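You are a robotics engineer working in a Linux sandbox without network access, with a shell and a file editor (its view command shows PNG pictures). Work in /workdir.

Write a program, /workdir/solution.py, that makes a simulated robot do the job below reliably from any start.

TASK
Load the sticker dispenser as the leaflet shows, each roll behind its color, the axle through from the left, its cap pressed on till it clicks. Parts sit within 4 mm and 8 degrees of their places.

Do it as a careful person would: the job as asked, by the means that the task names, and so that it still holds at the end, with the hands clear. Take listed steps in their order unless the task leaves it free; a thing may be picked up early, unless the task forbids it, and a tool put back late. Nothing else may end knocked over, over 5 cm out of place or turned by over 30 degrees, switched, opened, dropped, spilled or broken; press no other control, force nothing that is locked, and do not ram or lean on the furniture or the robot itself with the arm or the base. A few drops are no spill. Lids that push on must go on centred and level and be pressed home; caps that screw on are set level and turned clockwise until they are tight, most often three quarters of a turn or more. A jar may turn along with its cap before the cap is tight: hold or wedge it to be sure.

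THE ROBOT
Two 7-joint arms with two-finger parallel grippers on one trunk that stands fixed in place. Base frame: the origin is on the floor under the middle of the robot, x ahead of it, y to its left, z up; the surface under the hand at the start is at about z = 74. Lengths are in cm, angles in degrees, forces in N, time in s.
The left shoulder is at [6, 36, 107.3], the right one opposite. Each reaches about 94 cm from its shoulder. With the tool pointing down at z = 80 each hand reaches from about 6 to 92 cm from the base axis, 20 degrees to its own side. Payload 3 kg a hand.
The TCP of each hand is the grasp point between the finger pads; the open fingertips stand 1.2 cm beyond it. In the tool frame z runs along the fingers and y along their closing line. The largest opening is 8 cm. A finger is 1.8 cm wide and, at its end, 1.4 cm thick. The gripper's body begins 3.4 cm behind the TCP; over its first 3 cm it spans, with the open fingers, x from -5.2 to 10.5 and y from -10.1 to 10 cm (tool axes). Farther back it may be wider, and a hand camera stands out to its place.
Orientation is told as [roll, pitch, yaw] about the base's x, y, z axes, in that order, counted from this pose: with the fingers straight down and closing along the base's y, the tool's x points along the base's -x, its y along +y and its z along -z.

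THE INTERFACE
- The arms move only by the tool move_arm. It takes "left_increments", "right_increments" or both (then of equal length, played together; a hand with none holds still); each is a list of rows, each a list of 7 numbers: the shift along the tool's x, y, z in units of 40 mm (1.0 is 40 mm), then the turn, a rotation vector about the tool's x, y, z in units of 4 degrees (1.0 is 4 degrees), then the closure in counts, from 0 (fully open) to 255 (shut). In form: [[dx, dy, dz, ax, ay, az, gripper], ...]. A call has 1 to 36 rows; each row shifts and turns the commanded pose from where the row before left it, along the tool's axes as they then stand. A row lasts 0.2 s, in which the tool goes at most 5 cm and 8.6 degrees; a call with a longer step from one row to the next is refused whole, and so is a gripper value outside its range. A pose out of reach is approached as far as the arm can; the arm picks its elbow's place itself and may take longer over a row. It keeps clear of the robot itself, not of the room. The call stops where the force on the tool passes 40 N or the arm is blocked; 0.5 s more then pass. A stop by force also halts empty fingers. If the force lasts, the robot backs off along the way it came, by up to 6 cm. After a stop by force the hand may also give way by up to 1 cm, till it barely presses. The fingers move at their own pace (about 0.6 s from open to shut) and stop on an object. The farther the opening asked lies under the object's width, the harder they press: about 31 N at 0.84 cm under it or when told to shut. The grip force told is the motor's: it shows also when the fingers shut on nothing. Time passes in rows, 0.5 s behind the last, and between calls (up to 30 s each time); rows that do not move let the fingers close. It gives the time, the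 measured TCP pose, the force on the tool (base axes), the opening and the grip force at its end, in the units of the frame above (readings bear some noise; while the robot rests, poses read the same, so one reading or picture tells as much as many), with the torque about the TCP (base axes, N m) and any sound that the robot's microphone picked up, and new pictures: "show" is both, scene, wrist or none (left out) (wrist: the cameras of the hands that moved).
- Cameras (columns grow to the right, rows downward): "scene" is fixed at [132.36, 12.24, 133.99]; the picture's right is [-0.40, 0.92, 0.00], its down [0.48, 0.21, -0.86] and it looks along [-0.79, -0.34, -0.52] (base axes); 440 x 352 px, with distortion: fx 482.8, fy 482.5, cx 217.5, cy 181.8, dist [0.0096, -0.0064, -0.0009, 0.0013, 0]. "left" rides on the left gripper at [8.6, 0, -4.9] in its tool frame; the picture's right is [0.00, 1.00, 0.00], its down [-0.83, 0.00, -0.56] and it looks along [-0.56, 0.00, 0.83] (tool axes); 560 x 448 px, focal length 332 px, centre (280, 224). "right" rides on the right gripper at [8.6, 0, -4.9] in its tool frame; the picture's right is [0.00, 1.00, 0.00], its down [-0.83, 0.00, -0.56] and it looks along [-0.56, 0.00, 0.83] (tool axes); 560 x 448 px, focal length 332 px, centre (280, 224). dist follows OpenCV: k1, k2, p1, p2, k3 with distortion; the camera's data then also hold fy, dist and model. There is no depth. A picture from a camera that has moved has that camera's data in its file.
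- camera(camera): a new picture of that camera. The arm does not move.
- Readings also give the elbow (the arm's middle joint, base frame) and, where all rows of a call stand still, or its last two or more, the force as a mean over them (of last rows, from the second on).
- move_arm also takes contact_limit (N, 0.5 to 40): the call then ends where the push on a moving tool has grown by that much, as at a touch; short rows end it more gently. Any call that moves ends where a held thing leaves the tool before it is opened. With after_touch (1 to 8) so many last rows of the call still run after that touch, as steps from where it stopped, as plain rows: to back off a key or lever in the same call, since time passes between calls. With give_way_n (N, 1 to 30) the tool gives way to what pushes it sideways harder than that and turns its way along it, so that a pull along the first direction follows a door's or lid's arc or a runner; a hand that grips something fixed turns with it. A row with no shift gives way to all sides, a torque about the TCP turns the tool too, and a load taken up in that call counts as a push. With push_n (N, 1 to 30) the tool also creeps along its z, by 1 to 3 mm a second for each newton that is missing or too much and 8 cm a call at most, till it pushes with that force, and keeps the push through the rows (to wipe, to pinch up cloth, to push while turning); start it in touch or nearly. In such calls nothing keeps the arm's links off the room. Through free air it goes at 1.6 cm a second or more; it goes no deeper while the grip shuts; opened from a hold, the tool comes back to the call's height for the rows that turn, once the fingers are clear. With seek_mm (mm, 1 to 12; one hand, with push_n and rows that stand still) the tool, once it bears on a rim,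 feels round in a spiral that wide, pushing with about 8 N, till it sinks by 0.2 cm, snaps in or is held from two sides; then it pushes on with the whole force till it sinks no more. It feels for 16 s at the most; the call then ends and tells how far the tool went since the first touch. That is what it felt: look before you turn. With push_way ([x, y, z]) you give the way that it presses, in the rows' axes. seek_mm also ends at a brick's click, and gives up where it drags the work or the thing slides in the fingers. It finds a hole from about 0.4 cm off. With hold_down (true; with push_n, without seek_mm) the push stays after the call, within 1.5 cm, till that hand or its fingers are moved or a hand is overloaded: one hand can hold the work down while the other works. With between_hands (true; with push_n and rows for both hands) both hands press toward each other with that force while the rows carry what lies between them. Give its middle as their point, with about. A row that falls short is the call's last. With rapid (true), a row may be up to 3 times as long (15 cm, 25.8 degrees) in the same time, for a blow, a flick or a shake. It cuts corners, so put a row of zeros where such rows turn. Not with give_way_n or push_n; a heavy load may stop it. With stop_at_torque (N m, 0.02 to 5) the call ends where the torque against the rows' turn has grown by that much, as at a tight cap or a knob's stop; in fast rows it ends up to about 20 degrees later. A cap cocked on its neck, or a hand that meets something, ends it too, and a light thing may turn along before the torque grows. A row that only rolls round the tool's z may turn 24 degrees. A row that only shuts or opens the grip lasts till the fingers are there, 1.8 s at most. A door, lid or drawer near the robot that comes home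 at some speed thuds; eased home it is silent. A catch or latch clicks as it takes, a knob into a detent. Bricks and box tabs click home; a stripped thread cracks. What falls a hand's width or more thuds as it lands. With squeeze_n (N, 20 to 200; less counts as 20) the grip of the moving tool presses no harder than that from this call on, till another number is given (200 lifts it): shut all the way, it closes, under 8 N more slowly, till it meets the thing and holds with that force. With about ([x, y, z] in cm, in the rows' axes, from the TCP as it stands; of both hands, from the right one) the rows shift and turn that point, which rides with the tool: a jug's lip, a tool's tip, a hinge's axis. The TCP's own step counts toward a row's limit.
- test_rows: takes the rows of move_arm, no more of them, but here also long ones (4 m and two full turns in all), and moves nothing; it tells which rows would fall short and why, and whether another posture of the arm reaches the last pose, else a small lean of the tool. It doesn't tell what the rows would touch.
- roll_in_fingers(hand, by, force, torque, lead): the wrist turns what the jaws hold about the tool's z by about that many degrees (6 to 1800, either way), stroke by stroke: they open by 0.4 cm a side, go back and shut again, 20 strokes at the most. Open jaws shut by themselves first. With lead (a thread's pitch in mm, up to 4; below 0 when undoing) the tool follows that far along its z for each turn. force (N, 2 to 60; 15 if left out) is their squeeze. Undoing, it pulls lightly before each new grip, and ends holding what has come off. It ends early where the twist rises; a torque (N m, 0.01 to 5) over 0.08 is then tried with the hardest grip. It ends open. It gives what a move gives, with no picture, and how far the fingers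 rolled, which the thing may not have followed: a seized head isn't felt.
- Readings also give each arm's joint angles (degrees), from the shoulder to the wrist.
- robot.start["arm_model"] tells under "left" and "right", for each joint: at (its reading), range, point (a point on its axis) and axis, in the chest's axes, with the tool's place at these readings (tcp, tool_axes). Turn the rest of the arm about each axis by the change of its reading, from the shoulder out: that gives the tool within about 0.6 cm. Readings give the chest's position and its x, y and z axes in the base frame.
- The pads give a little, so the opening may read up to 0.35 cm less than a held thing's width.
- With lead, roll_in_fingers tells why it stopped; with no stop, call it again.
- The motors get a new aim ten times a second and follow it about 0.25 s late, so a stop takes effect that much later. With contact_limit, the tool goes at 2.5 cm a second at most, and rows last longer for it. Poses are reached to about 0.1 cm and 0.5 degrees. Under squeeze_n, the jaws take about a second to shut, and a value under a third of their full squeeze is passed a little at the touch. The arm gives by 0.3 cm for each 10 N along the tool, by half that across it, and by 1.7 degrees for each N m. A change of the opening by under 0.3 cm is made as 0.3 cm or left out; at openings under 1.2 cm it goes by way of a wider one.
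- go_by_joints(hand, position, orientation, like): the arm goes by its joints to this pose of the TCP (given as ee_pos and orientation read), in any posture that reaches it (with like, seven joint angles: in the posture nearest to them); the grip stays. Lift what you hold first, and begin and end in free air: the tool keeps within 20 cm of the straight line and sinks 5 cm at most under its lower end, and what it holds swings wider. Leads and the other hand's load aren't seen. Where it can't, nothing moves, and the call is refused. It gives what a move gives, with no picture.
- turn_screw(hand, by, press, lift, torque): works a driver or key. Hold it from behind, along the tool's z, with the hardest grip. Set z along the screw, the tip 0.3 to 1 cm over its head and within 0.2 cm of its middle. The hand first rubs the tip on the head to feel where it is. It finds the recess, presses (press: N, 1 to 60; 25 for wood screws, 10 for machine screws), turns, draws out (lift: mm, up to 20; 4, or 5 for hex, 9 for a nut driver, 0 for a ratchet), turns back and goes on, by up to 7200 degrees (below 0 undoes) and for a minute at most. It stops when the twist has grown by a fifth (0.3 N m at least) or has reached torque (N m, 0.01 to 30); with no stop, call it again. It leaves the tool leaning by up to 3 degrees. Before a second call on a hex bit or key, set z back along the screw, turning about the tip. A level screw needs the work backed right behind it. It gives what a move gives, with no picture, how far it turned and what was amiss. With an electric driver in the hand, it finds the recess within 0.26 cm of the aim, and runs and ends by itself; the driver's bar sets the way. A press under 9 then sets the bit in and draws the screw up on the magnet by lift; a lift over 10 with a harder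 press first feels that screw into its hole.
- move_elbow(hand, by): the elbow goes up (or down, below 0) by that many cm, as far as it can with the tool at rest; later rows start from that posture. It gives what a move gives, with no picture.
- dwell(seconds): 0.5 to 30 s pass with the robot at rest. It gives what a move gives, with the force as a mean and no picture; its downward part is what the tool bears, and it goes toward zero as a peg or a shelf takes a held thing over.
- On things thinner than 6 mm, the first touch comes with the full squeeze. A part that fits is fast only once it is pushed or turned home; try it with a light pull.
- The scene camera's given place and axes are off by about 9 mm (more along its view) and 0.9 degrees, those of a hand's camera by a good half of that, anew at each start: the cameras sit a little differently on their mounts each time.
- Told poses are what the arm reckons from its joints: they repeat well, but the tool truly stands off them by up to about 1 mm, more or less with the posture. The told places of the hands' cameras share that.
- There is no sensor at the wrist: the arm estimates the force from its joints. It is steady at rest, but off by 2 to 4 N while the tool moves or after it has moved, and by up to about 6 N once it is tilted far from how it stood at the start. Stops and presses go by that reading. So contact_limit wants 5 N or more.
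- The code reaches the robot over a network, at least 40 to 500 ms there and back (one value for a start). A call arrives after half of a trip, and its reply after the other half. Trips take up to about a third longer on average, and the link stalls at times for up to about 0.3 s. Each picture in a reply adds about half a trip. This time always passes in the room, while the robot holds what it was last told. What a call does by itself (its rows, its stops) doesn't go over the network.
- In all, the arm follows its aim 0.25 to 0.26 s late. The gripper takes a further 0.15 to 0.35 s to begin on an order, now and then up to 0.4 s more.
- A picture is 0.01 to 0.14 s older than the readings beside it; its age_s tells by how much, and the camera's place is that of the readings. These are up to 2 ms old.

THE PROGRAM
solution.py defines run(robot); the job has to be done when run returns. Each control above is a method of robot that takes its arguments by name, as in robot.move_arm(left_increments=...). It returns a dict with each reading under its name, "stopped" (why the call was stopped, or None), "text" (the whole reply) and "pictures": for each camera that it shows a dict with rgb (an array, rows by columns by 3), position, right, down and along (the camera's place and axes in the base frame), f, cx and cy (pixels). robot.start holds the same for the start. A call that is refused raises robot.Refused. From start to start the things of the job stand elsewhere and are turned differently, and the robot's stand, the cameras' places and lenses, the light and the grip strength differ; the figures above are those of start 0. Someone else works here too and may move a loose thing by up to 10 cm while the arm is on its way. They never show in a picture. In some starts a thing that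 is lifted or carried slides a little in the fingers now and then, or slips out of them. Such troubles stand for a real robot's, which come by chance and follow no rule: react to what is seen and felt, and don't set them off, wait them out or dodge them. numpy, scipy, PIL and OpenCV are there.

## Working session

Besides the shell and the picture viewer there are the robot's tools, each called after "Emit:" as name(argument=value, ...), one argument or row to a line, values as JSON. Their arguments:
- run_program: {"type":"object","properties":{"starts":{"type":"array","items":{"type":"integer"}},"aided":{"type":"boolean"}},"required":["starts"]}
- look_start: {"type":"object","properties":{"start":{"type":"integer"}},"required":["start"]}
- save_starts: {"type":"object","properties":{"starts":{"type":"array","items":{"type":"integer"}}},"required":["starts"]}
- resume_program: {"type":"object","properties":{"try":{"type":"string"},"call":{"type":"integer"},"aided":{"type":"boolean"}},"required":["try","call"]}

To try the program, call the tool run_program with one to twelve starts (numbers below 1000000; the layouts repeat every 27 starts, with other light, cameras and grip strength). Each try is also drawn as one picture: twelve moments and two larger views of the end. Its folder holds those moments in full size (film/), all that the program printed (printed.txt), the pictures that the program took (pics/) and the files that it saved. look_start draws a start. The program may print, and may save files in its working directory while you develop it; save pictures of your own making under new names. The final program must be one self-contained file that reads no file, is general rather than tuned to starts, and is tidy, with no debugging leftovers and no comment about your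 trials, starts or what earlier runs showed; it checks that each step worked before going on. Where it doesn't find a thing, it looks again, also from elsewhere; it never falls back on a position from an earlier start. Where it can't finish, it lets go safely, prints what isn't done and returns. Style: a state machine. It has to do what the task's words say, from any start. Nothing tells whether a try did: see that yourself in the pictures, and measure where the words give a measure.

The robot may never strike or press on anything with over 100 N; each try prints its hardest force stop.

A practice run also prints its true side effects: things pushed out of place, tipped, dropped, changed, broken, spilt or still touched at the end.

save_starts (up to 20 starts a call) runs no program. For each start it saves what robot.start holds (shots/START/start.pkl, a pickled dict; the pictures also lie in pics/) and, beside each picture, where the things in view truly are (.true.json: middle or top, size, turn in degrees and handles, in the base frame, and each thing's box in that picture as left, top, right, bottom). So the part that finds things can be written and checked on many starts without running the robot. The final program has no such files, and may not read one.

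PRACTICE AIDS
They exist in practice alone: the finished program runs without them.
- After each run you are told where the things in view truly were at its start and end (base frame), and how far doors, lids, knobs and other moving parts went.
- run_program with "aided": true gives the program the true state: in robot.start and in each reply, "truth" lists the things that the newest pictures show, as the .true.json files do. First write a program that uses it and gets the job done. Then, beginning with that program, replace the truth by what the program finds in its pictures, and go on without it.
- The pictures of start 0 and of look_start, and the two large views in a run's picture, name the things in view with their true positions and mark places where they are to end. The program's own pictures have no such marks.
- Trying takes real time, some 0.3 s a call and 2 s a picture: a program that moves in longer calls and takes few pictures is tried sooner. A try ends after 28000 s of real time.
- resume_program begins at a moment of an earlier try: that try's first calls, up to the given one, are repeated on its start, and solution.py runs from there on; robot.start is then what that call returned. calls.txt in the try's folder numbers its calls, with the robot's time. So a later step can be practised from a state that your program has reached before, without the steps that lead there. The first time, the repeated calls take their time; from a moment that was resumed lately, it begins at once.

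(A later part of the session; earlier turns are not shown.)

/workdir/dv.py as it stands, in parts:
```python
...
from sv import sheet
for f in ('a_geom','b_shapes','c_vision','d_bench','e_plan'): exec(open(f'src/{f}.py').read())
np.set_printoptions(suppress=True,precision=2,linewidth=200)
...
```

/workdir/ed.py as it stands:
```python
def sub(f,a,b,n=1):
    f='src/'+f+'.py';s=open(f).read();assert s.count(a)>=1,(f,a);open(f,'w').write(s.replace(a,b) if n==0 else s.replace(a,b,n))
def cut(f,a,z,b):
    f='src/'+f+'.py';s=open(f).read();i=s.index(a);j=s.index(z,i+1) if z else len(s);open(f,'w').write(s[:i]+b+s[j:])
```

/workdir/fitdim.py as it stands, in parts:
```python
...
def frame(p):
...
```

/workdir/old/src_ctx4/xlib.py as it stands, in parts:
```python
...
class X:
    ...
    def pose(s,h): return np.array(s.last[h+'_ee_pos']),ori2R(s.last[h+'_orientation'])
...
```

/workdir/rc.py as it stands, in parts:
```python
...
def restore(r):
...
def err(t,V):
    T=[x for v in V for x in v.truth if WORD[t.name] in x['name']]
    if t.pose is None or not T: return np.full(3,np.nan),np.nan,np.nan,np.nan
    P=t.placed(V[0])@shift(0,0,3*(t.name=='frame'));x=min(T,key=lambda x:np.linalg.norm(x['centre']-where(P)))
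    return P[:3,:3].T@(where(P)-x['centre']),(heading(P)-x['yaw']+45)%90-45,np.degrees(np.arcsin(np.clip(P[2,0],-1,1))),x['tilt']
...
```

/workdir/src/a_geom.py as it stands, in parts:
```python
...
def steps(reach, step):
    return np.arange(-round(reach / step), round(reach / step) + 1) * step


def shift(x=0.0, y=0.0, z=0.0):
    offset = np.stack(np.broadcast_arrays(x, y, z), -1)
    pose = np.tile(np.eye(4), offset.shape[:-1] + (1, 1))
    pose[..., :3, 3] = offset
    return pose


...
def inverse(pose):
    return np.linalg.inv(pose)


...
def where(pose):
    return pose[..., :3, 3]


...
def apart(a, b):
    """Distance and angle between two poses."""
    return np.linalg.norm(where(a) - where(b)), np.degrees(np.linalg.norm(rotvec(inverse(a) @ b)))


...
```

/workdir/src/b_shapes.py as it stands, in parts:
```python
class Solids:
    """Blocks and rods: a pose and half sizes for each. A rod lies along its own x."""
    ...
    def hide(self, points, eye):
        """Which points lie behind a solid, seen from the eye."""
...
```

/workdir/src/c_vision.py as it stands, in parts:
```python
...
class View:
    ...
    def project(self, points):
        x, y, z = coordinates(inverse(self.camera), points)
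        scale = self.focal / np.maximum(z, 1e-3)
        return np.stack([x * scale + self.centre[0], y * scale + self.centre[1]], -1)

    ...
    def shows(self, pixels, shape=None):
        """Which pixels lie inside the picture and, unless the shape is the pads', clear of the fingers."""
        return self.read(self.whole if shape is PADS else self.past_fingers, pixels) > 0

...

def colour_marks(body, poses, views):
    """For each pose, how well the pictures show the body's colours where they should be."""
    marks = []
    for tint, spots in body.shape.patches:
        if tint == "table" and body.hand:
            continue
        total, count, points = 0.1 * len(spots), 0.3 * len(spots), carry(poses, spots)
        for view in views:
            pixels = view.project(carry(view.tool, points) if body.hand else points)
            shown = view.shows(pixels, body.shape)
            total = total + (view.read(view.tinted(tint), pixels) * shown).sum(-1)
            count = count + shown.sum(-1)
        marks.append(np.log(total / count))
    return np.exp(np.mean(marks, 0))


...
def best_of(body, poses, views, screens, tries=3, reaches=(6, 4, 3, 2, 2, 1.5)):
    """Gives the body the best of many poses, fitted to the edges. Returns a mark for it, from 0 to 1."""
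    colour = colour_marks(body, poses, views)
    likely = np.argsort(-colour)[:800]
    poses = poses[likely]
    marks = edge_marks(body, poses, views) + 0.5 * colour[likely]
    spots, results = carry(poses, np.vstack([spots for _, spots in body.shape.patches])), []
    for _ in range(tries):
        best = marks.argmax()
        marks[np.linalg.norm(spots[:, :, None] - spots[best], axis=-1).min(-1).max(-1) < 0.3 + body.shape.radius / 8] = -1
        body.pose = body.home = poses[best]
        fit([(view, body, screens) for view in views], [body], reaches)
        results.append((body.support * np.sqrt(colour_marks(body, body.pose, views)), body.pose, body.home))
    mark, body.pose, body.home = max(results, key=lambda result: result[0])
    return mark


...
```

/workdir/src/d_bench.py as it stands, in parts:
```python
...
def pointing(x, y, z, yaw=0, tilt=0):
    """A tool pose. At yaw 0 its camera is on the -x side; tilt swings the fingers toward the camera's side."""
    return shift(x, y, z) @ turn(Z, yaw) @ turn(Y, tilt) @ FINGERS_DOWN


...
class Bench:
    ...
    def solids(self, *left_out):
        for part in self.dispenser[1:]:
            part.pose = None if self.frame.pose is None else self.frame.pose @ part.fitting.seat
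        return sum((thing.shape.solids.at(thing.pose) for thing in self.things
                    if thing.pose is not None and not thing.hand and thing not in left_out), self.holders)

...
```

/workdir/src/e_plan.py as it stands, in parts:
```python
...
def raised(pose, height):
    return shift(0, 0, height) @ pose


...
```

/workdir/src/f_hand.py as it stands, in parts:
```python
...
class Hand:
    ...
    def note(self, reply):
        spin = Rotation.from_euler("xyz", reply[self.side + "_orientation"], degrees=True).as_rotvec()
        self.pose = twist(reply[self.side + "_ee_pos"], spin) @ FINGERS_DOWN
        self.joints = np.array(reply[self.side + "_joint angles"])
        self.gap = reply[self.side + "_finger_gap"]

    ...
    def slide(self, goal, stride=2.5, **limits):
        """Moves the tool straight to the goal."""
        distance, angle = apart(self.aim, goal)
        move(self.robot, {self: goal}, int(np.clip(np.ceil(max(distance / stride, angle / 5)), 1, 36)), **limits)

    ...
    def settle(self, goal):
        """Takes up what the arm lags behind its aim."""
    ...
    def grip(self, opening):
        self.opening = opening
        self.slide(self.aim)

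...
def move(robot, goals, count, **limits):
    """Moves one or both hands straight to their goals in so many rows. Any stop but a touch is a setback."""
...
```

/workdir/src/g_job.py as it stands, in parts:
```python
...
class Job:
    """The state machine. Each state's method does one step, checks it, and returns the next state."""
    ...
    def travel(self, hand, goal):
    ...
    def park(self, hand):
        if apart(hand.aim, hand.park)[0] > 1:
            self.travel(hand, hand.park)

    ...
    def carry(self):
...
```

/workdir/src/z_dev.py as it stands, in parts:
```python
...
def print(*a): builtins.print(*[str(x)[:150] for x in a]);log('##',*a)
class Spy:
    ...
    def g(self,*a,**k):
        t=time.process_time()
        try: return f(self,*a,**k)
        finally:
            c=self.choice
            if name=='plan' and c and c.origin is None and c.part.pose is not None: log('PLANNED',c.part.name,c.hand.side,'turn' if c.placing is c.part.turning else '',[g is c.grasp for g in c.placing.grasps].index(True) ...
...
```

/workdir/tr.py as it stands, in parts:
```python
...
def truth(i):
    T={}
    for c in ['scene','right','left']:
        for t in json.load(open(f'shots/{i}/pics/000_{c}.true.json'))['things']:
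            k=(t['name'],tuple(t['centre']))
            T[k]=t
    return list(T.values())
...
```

View /workdir/v/a.png

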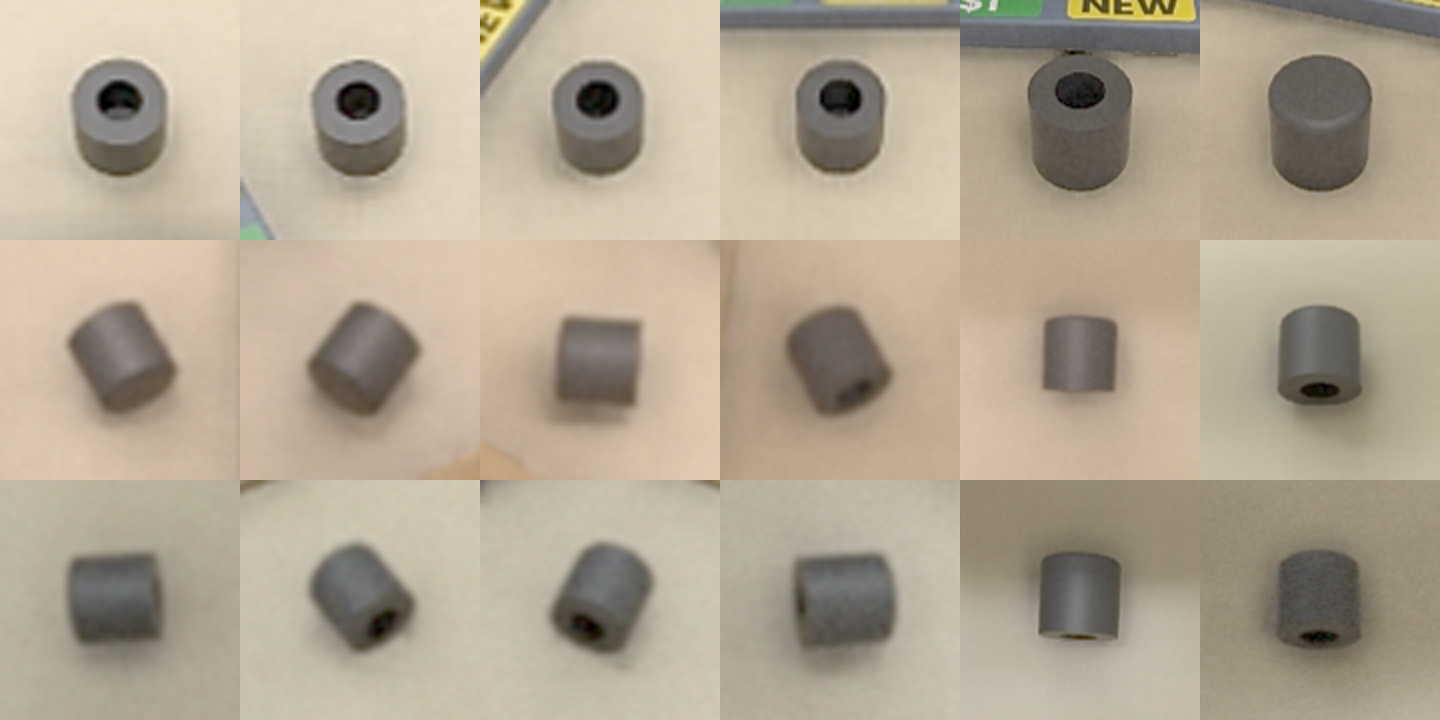

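View /workdir/v/b.png

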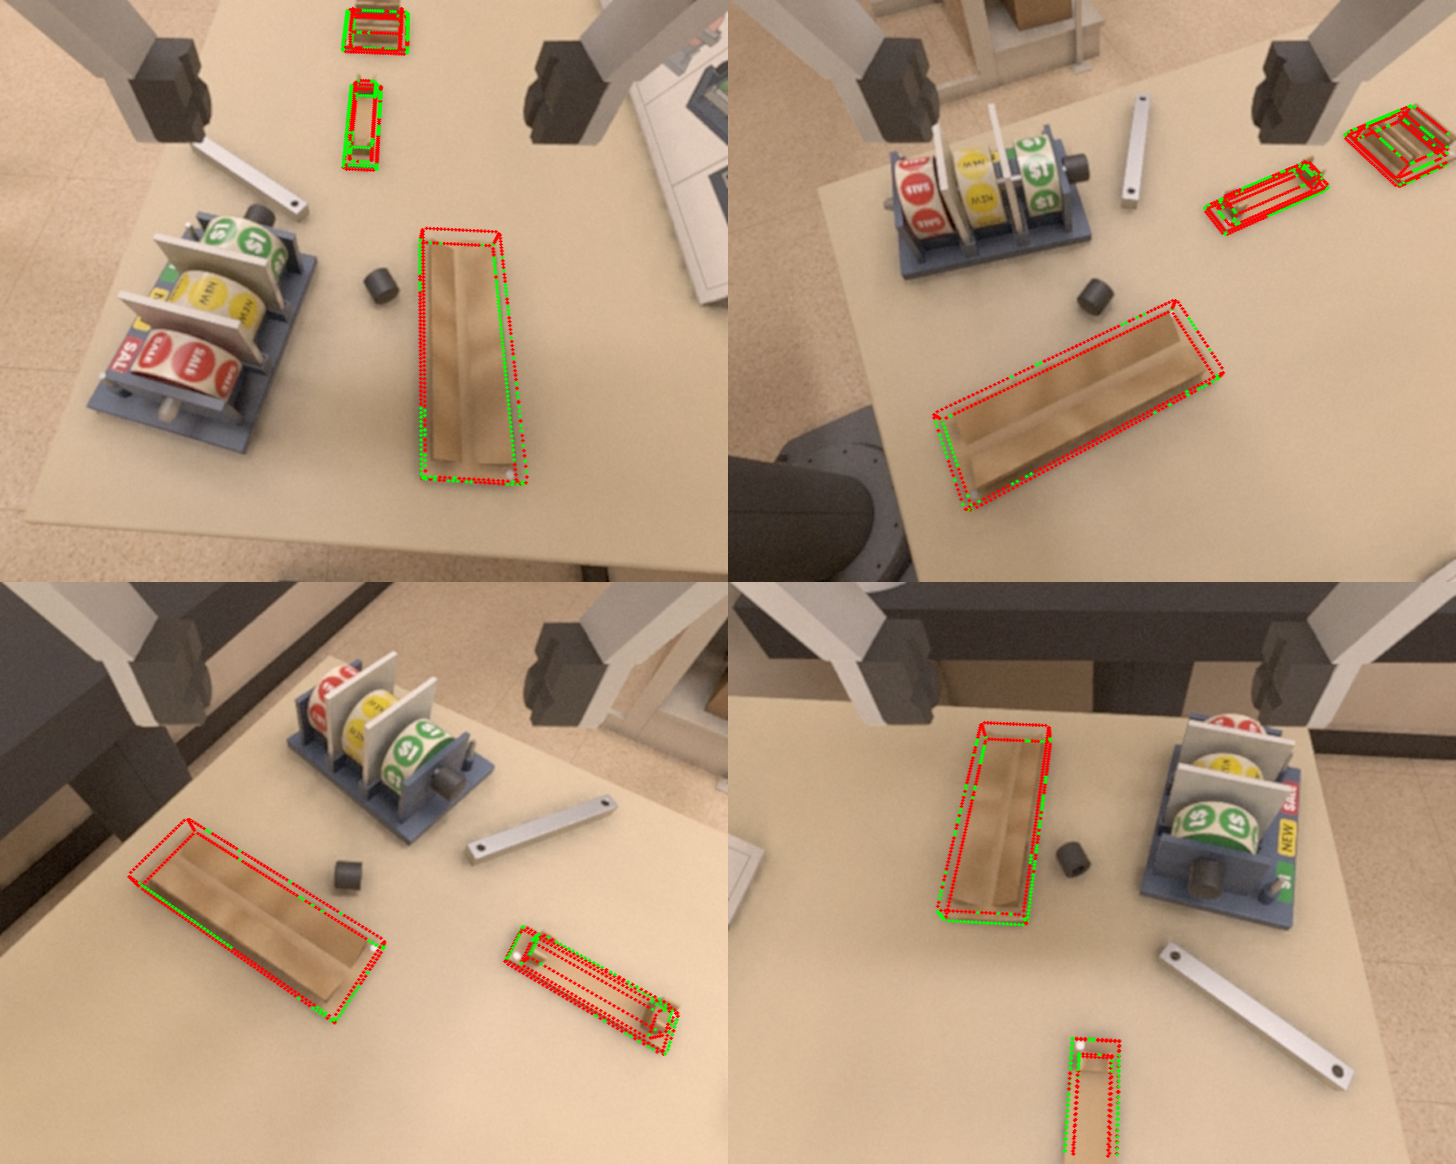

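```bash
cd /workdir; cat > t17.py <<'E'
from rc import *
import collections
G=collections.defaultdict(list)
for r in sum((recs(a) for a in sys.argv[1:]),[]):
    if r['state'] not in ('closed','carry','in') or r['name']=='frame': continue
    B,t,V=restore(r);p0=t.pose;e0=err(t,V);t.pose=r['result'];e1=err(t,V)
    kind=r['name'].split()[-1];g=inverse(p0);key=(kind,int(round(np.degrees(np.arcsin(g[0,2])))),int(np.sign(g[0,0]))if kind in('axle','cap') else 0)
    if kind in ('plate','roll','bar'): key=(kind,abs(key[1]),0)
    G[key+(r['state'],)].append((r['id'],r['mark'],e0[0],e1[0],e0[2],e1[2],e1[3]))
for k in sorted(G):
    L=G[k];a=np.array([l[2] for l in L]);b=np.array([l[3] for l in L]);dt=np.array([l[5]-l[4] for l in L])
    print(k,len(L),'mark %.2f-%.2f'%(min(l[1] for l in L),max(l[1] for l in L)),'prior',np.nanmean(a,0),np.nanmax(abs(a),0),'fit',np.nanmean(b,0),np.nanmax(abs(b),0),'dtilt max %.1f'%abs(dt).max(),'true',sorted(set(l[6] for l in L)))
E
python t17.py 020; python rc.py 020_104:5,9,34 020_125:5,34 020_131:5 020_130:34 020_113:34 020_130:50
```

```text
('axle', 0, -1, 'carry') 2 mark 0.33-0.38 prior [ 0.14 -0.11 -0.15] [0.23 0.22 0.17] fit [ 0.25 -0.12 -0.29] [0.33 0.23 0.61] dtilt max 5.7 true [90]
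('axle', 0, -1, 'closed') 2 mark 0.30-0.37 prior [ 0.12 -0.13 -0.15] [0.21 0.26 0.2 ] fit [ 0.99 -0.12 -0.27] [1.84 0.26 1.29] dtilt max 12.1 true [90]
('axle', 9, 1, 'carry') 3 mark 0.55-0.60 prior [-0.22  0.21 -0.11] [0.29 0.23 0.32] fit [-0.32  0.16 -0.03] [0.4  0.18 0.07] dtilt max 2.3 true [90, 92]
('axle', 9, 1, 'closed') 3 mark 0.43-0.47 prior [-0.18  0.16 -0.21] [0.28 0.18 0.26] fit [-1.71  0.11 -0.01] [1.83 0.11 0.05] dtilt max 2.1 true [90]
('axle', 18, 1, 'carry') 3 mark 0.47-0.63 prior [ 0.03  0.08 -0.08] [0.17 0.29 0.25] fit [ 0.07  0.07 -0.81] [0.29 0.24 1.61] dtilt max 13.8 true [90]
('axle', 18, 1, 'closed') 3 mark 0.49-0.59 prior [-0.01  0.07 -0.08] [0.17 0.21 0.27] fit [-0.01  0.04 -0.04] [0.15 0.14 0.13] dtilt max 2.1 true [90]
('bar', 0, 0, 'carry') 6 mark 0.34-0.53 prior [-0.05  0.01 -0.09] [0.23 0.11 0.17] fit [-0.07  0.02 -0.04] [0.17 0.12 0.17] dtilt max 0.9 true [0, 1]
('bar', 0, 0, 'closed') 6 mark 0.20-0.47 prior [-0.03 -0.01 -0.08] [0.16 0.15 0.14] fit [-0.04 -0.01 -0.04] [0.12 0.14 0.2 ] dtilt max 1.0 true [0, 1]
('bar', 0, 0, 'in') 6 mark 0.31-0.48 prior [-0.03  0.04 -0.07] [0.22 0.16 0.12] fit [-0.04  0.04 -0.  ] [0.17 0.17 0.19] dtilt max 1.3 true [0, 1]
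('cap', -68, -1, 'carry') 8 mark 0.47-0.69 prior [-0.11 -0.04 -0.2 ] [0.18 0.15 0.39] fit [-0.02 -0.04 -0.24] [0.17 0.15 0.53] dtilt max 9.9 true [66, 114]
('cap', -68, -1, 'closed') 9 mark 0.25-0.55 prior [-0.1  -0.08 -0.16] [0.21 0.19 0.36] fit [ 0.23 -0.08  0.2 ] [0.82 0.19 0.88] dtilt max 9.0 true [0, 180]
('cap', -15, -1, 'carry') 4 mark 0.25-0.50 prior [-0.19  0.07 -0.05] [0.25 0.17 0.14] fit [0.44 0.09 0.17] [0.7  0.18 0.69] dtilt max 6.8 true [87, 90]
('cap', -15, -1, 'closed') 4 mark 0.22-0.46 prior [-0.15  0.05 -0.06] [0.25 0.16 0.11] fit [0.64 0.06 0.07] [1.16 0.16 0.53] dtilt max 13.7 true [87, 90]
('cap', -15, 1, 'carry') 7 mark 0.35-0.41 prior [-0.16  0.11 -0.01] [0.36 0.15 0.14] fit [-0.93  0.12 -0.09] [1.78 0.16 0.34] dtilt max 18.8 true [87, 88, 89, 90]
('cap', -15, 1, 'closed') 4 mark 0.29-0.56 prior [-0.11  0.06 -0.1 ] [0.31 0.11 0.18] fit [-0.32  0.06 -0.06] [1.5  0.12 0.15] dtilt max 18.7 true [87, 90]
('cap', -2, -1, 'closed') 1 mark 0.25-0.25 prior [ 0.09 -0.13 -0.17] [0.09 0.13 0.17] fit [-0.38 -0.13  0.63] [0.38 0.13 0.63] dtilt max 9.7 true [87]
('cap', -2, 1, 'carry') 4 mark 0.37-0.51 prior [-0.13  0.05 -0.08] [0.18 0.17 0.1 ] fit [0.37 0.05 0.22] [1.62 0.17 0.35] dtilt max 21.6 true [87, 89, 90]
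('cap', -2, 1, 'closed') 3 mark 0.28-0.50 prior [ 0.02  0.11 -0.1 ] [0.15 0.2  0.16] fit [-0.39  0.11  0.09] [0.48 0.2  0.26] dtilt max 21.6 true [87, 89, 90]
('plate', 5, 0, 'carry') 15 mark 0.32-0.44 prior [ 0.01 -0.01 -0.09] [0.25 0.2  0.23] fit [ 0.06 -0.01  0.1 ] [0.22 0.19 0.31] dtilt max 2.7 true [0, 1]
('plate', 5, 0, 'closed') 15 mark 0.20-0.44 prior [-0.   -0.01 -0.11] [0.24 0.23 0.21] fit [ 0.08 -0.01  0.13] [0.84 0.21 1.53] dtilt max 29.2 true [0]
('plate', 20, 0, 'carry') 1 mark 0.46-0.46 prior [ 0.01 -0.01  0.02] [0.01 0.01 0.02] fit [ 0.06 -0.01  0.08] [0.06 0.01 0.08] dtilt max 0.5 true [0]
('plate', 20, 0, 'closed') 1 mark 0.42-0.42 prior [-0.11  0.   -0.05] [0.11 0.   0.05] fit [-0.05  0.01  0.15] [0.05 0.01 0.15] dtilt max 1.9 true [0]
('roll', 0, 0, 'carry') 24 mark 0.27-0.51 prior [ 0.07 -0.05 -0.24] [0.32 0.19 0.4 ] fit [-0.01 -0.05  0.01] [0.34 0.18 0.42] dtilt max 3.8 true [90]
('roll', 0, 0, 'closed') 26 mark 0.12-0.45 prior [ 0.06 -0.02 -0.23] [0.28 0.2  0.34] fit [ 0.05 -0.02 -0.04] [0.67 0.21 0.38] dtilt max 5.6 true [90]
```

View /workdir/v/a.png

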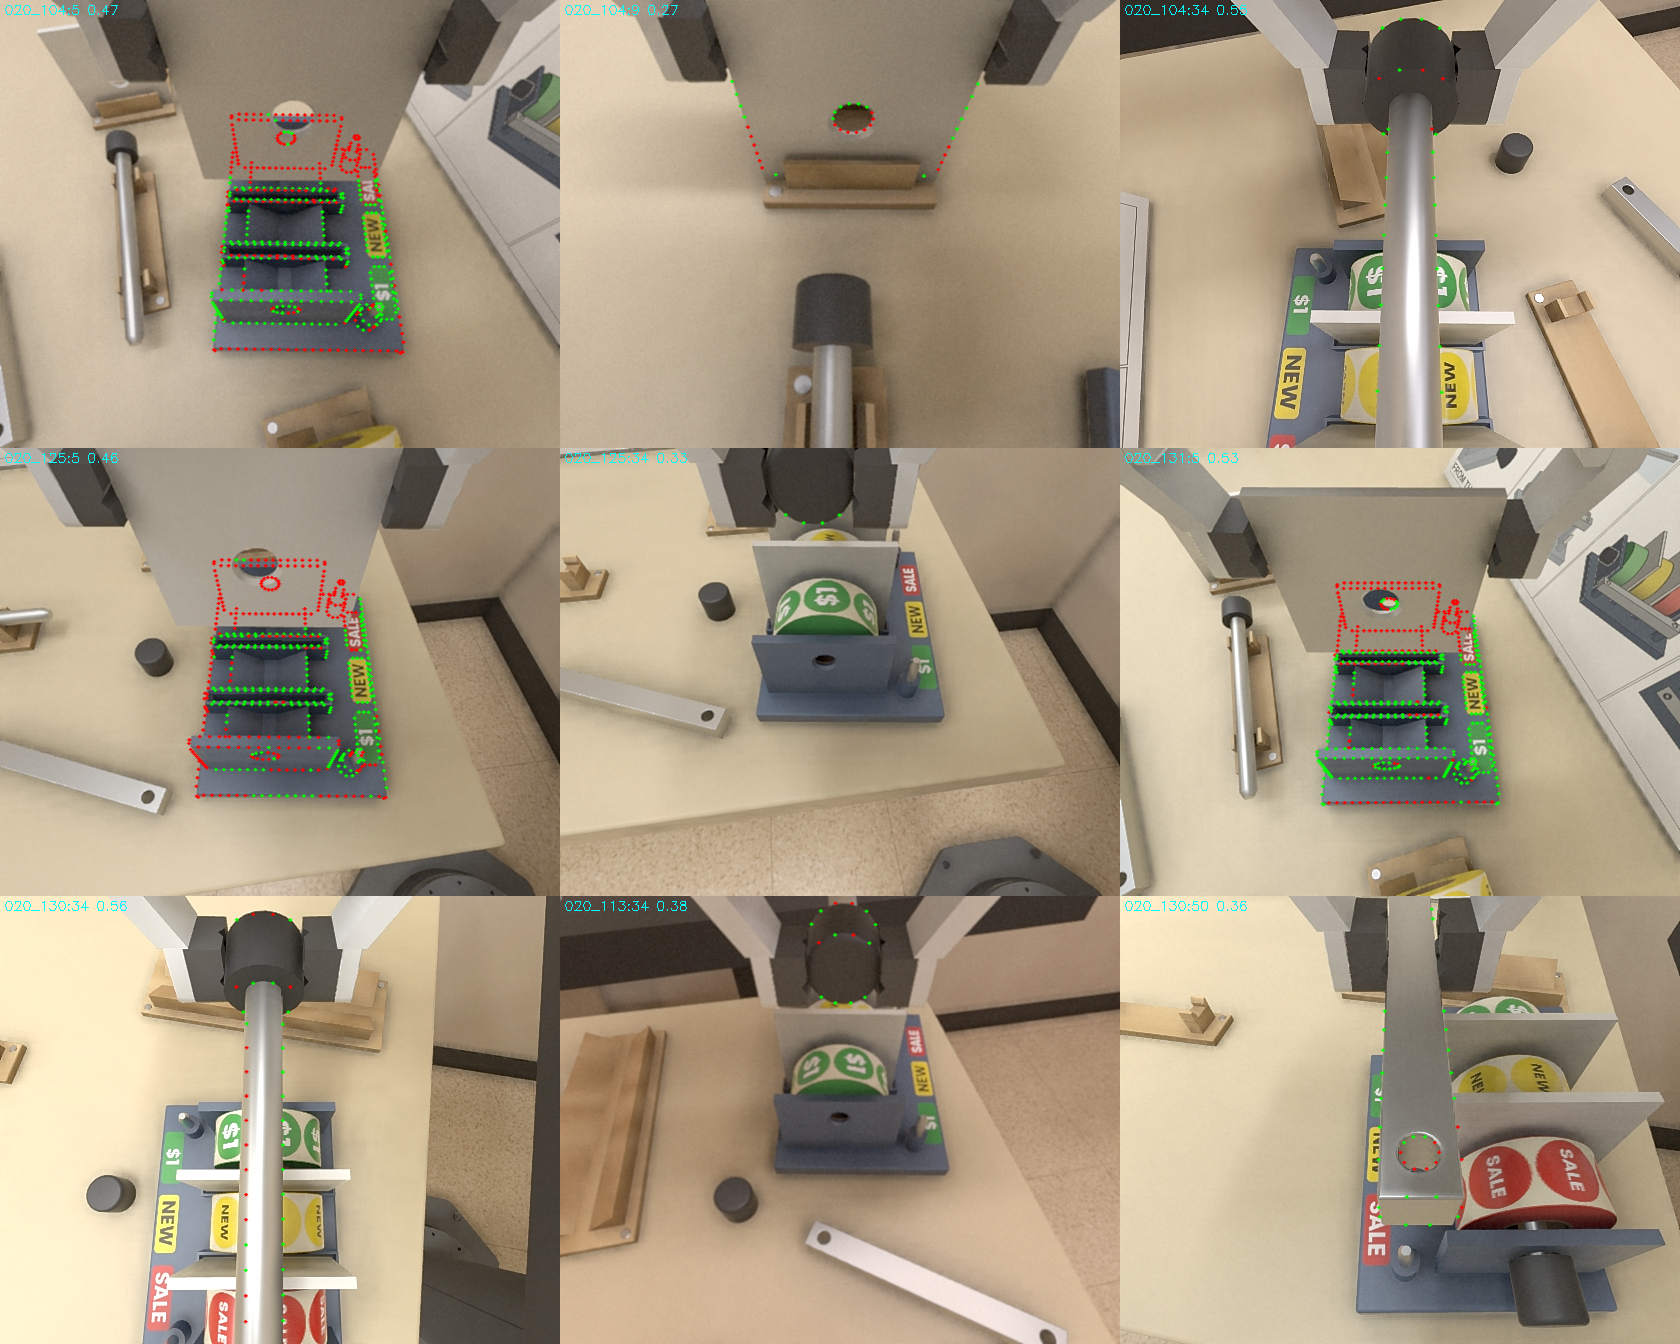

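```bash
cd /workdir; python - <<'E'
from ed import *
sub('c_vision','def colour_marks(body, poses, views):','def colour_marks(body, poses, views, screens=Solids()):')
sub('c_vision','''            pixels = view.project(carry(view.tool, points) if body.hand else points)
            shown = view.shows(pixels, body.shape)
''','''            placed = carry(view.tool, points) if body.hand else points
            pixels = view.project(placed)
            shown = view.shows(pixels, body.shape) & ~screens.hide(placed, where(view.camera))
''')
sub('c_vision','''        results.append((body.support * np.sqrt(colour_marks(body, body.pose, views)), body.pose, body.home))''','''        body.colour = colour_marks(body, body.pose, views, screens)
        results.append((body.support * np.sqrt(body.colour), body.pose, body.home))''')
E
cat > t18.py <<'E'
from rc import *
import collections
G=collections.defaultdict(list)
for r in sum((recs(a) for a in sys.argv[1:]),[]):
    if r['state']!='verify' or r['name']=='frame': continue
    B,t,V=restore(r)
    if apart(t.pose,B.frame.pose@t.fitting.seat)[0]>1: continue
    def test(p,tag):
        keep=p.pose;seat=B.frame.pose@p.fitting.seat;p.slack=(.2,.05,.1,.5,.5,1)
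        m=best_of(p,seat@shift(steps(.4,.2)),V,B.solids(p),1,(7,5,3,2,2));d=apart(seat,p.pose)
        G[p.name,tag].append((m,p.support,p.colour,*d));p.pose=keep
    test(t,'there');t.seated=True
    for p in B.parts[B.parts.index(t)+1:]: test(p,'absent')
for k in sorted(G):
    a=np.array(G[k]);print(k,len(a),*[(n,(100*np.percentile(a[:,j],(0,50,100))).astype(int).tolist()) for j,n in enumerate(('mark','sup','col','d'))])
E
python t18.py 020
```

```text
('axle', 'absent') 40 ('mark', [0, 12, 24]) ('sup', [0, 27, 49]) ('col', [10, 23, 44]) ('d', [0, 20, 55])
('axle', 'there') 8 ('mark', [28, 39, 49]) ('sup', [41, 58, 74]) ('col', [41, 48, 53]) ('d', [9, 19, 33])
('cap', 'absent') 48 ('mark', [0, 2, 18]) ('sup', [0, 4, 46]) ('col', [8, 28, 49]) ('d', [0, 37, 99])
('cap', 'there') 6 ('mark', [28, 32, 49]) ('sup', [54, 63, 67]) ('col', [20, 32, 56]) ('d', [2, 4, 16])
('green roll', 'absent') 16 ('mark', [5, 9, 18]) ('sup', [15, 27, 60]) ('col', [8, 10, 33]) ('d', [17, 36, 53])
('green roll', 'there') 8 ('mark', [21, 39, 50]) ('sup', [36, 56, 71]) ('col', [33, 50, 58]) ('d', [2, 8, 25])
('guide bar', 'absent') 54 ('mark', [7, 12, 19]) ('sup', [13, 25, 38]) ('col', [14, 23, 32]) ('d', [2, 16, 53])
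('guide bar', 'there') 6 ('mark', [42, 43, 50]) ('sup', [63, 65, 72]) ('col', [38, 46, 56]) ('d', [2, 7, 17])
('left plate', 'there') 8 ('mark', [46, 49, 54]) ('sup', [60, 63, 67]) ('col', [51, 59, 74]) ('d', [2, 8, 15])
('red roll', 'absent') 32 ('mark', [0, 9, 19]) ('sup', [0, 22, 64]) ('col', [8, 15, 33]) ('d', [1, 40, 70])
('red roll', 'there') 8 ('mark', [22, 35, 50]) ('sup', [29, 53, 70]) ('col', [36, 42, 59]) ('d', [4, 12, 42])
('right plate', 'absent') 8 ('mark', [5, 7, 10]) ('sup', [18, 23, 30]) ('col', [8, 10, 15]) ('d', [7, 48, 68])
('right plate', 'there') 8 ('mark', [39, 48, 55]) ('sup', [57, 63, 65]) ('col', [42, 65, 71]) ('d', [4, 8, 12])
('yellow roll', 'absent') 24 ('mark', [0, 5, 9]) ('sup', [0, 15, 28]) ('col', [7, 16, 33]) ('d', [0, 21, 48])
('yellow roll', 'there') 8 ('mark', [26, 34, 40]) ('sup', [45, 51, 55]) ('col', [30, 48, 54]) ('d', [3, 13, 26])
```

```bash
cd /workdir; cat src/a_geom.py src/b_shapes.py src/c_vision.py src/d_bench.py src/e_plan.py src/f_hand.py src/g_job.py > solution.py; cat >> solution.py <<'E'
def run(robot):
    j=Job(robot);h=j.hands[0]
    for k in j.hands: k.slide(raised(k.aim,10))
    j.park(j.hands[1])
    for tilt in (0,20,32,44,52,-20,-32):
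        for op in (8,3) if tilt==0 else (8,):
            j.travel(h,pointing(47,-5,82,0 if tilt<=0 else 180,tilt) if 0 else pointing(66,-3,82,0,tilt));h.grip(op)
            h.slide(raised(h.aim,-6.2));h.settle(h.aim);o=[]
            for k in range(12):
                r=move(robot,{h:raised(h.aim,-.1)},1);r=robot.dwell(seconds=.5);h.note(r);o.append((round(r['right_ee_pos'][2]-74,2),r['right_wrist_force'][2]))
                if o[-1][1]>8: break
            print(tilt,op,o[-4:]);h.slide(raised(h.aim,7))
E
sed -i 's/for tilt in (0,20,32,44,52,-20,-32)/for tilt in (0,-20,-32,-44,-52,20)/' solution.py; python - <<'E'
from dv import *
print(pointing(0,0,0,0,30), carry(pointing(0,0,0,0,30),np.array([[9.2,0,-6.6]])))
print([(t['name'][:12],t['centre']) for t in sv.truth(107)][:10])
E
```

```text
[[-0.87  0.   -0.5   0.  ]
 [ 0.    1.    0.    0.  ]
 [ 0.5   0.   -0.87  0.  ]
 [ 0.    0.    0.    1.  ]] [[-4.67  0.   10.32]]
[('dispenser fr', [81.8, 5.7, 77.0]), ('green sticke', [77.3, -22.4, 77.7]), ('yellow stick', [77.8, -10.4, 77.7]), ('red sticker ', [77.5, -16.4, 77.7]), ('spacer plate', [71.0, 23.1, 78.3]), ('spacer plate', [70.8, 18.6, 78.3]), ('dispenser ax', [69.8, 5.9, 76.3]), ('guide bar', [61.2, -13.4, 74.7]), ('axle cap', [68.5, -14.1, 75.0]), ('cherry lip b', [58.2, 49.4, 80.6])]
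```

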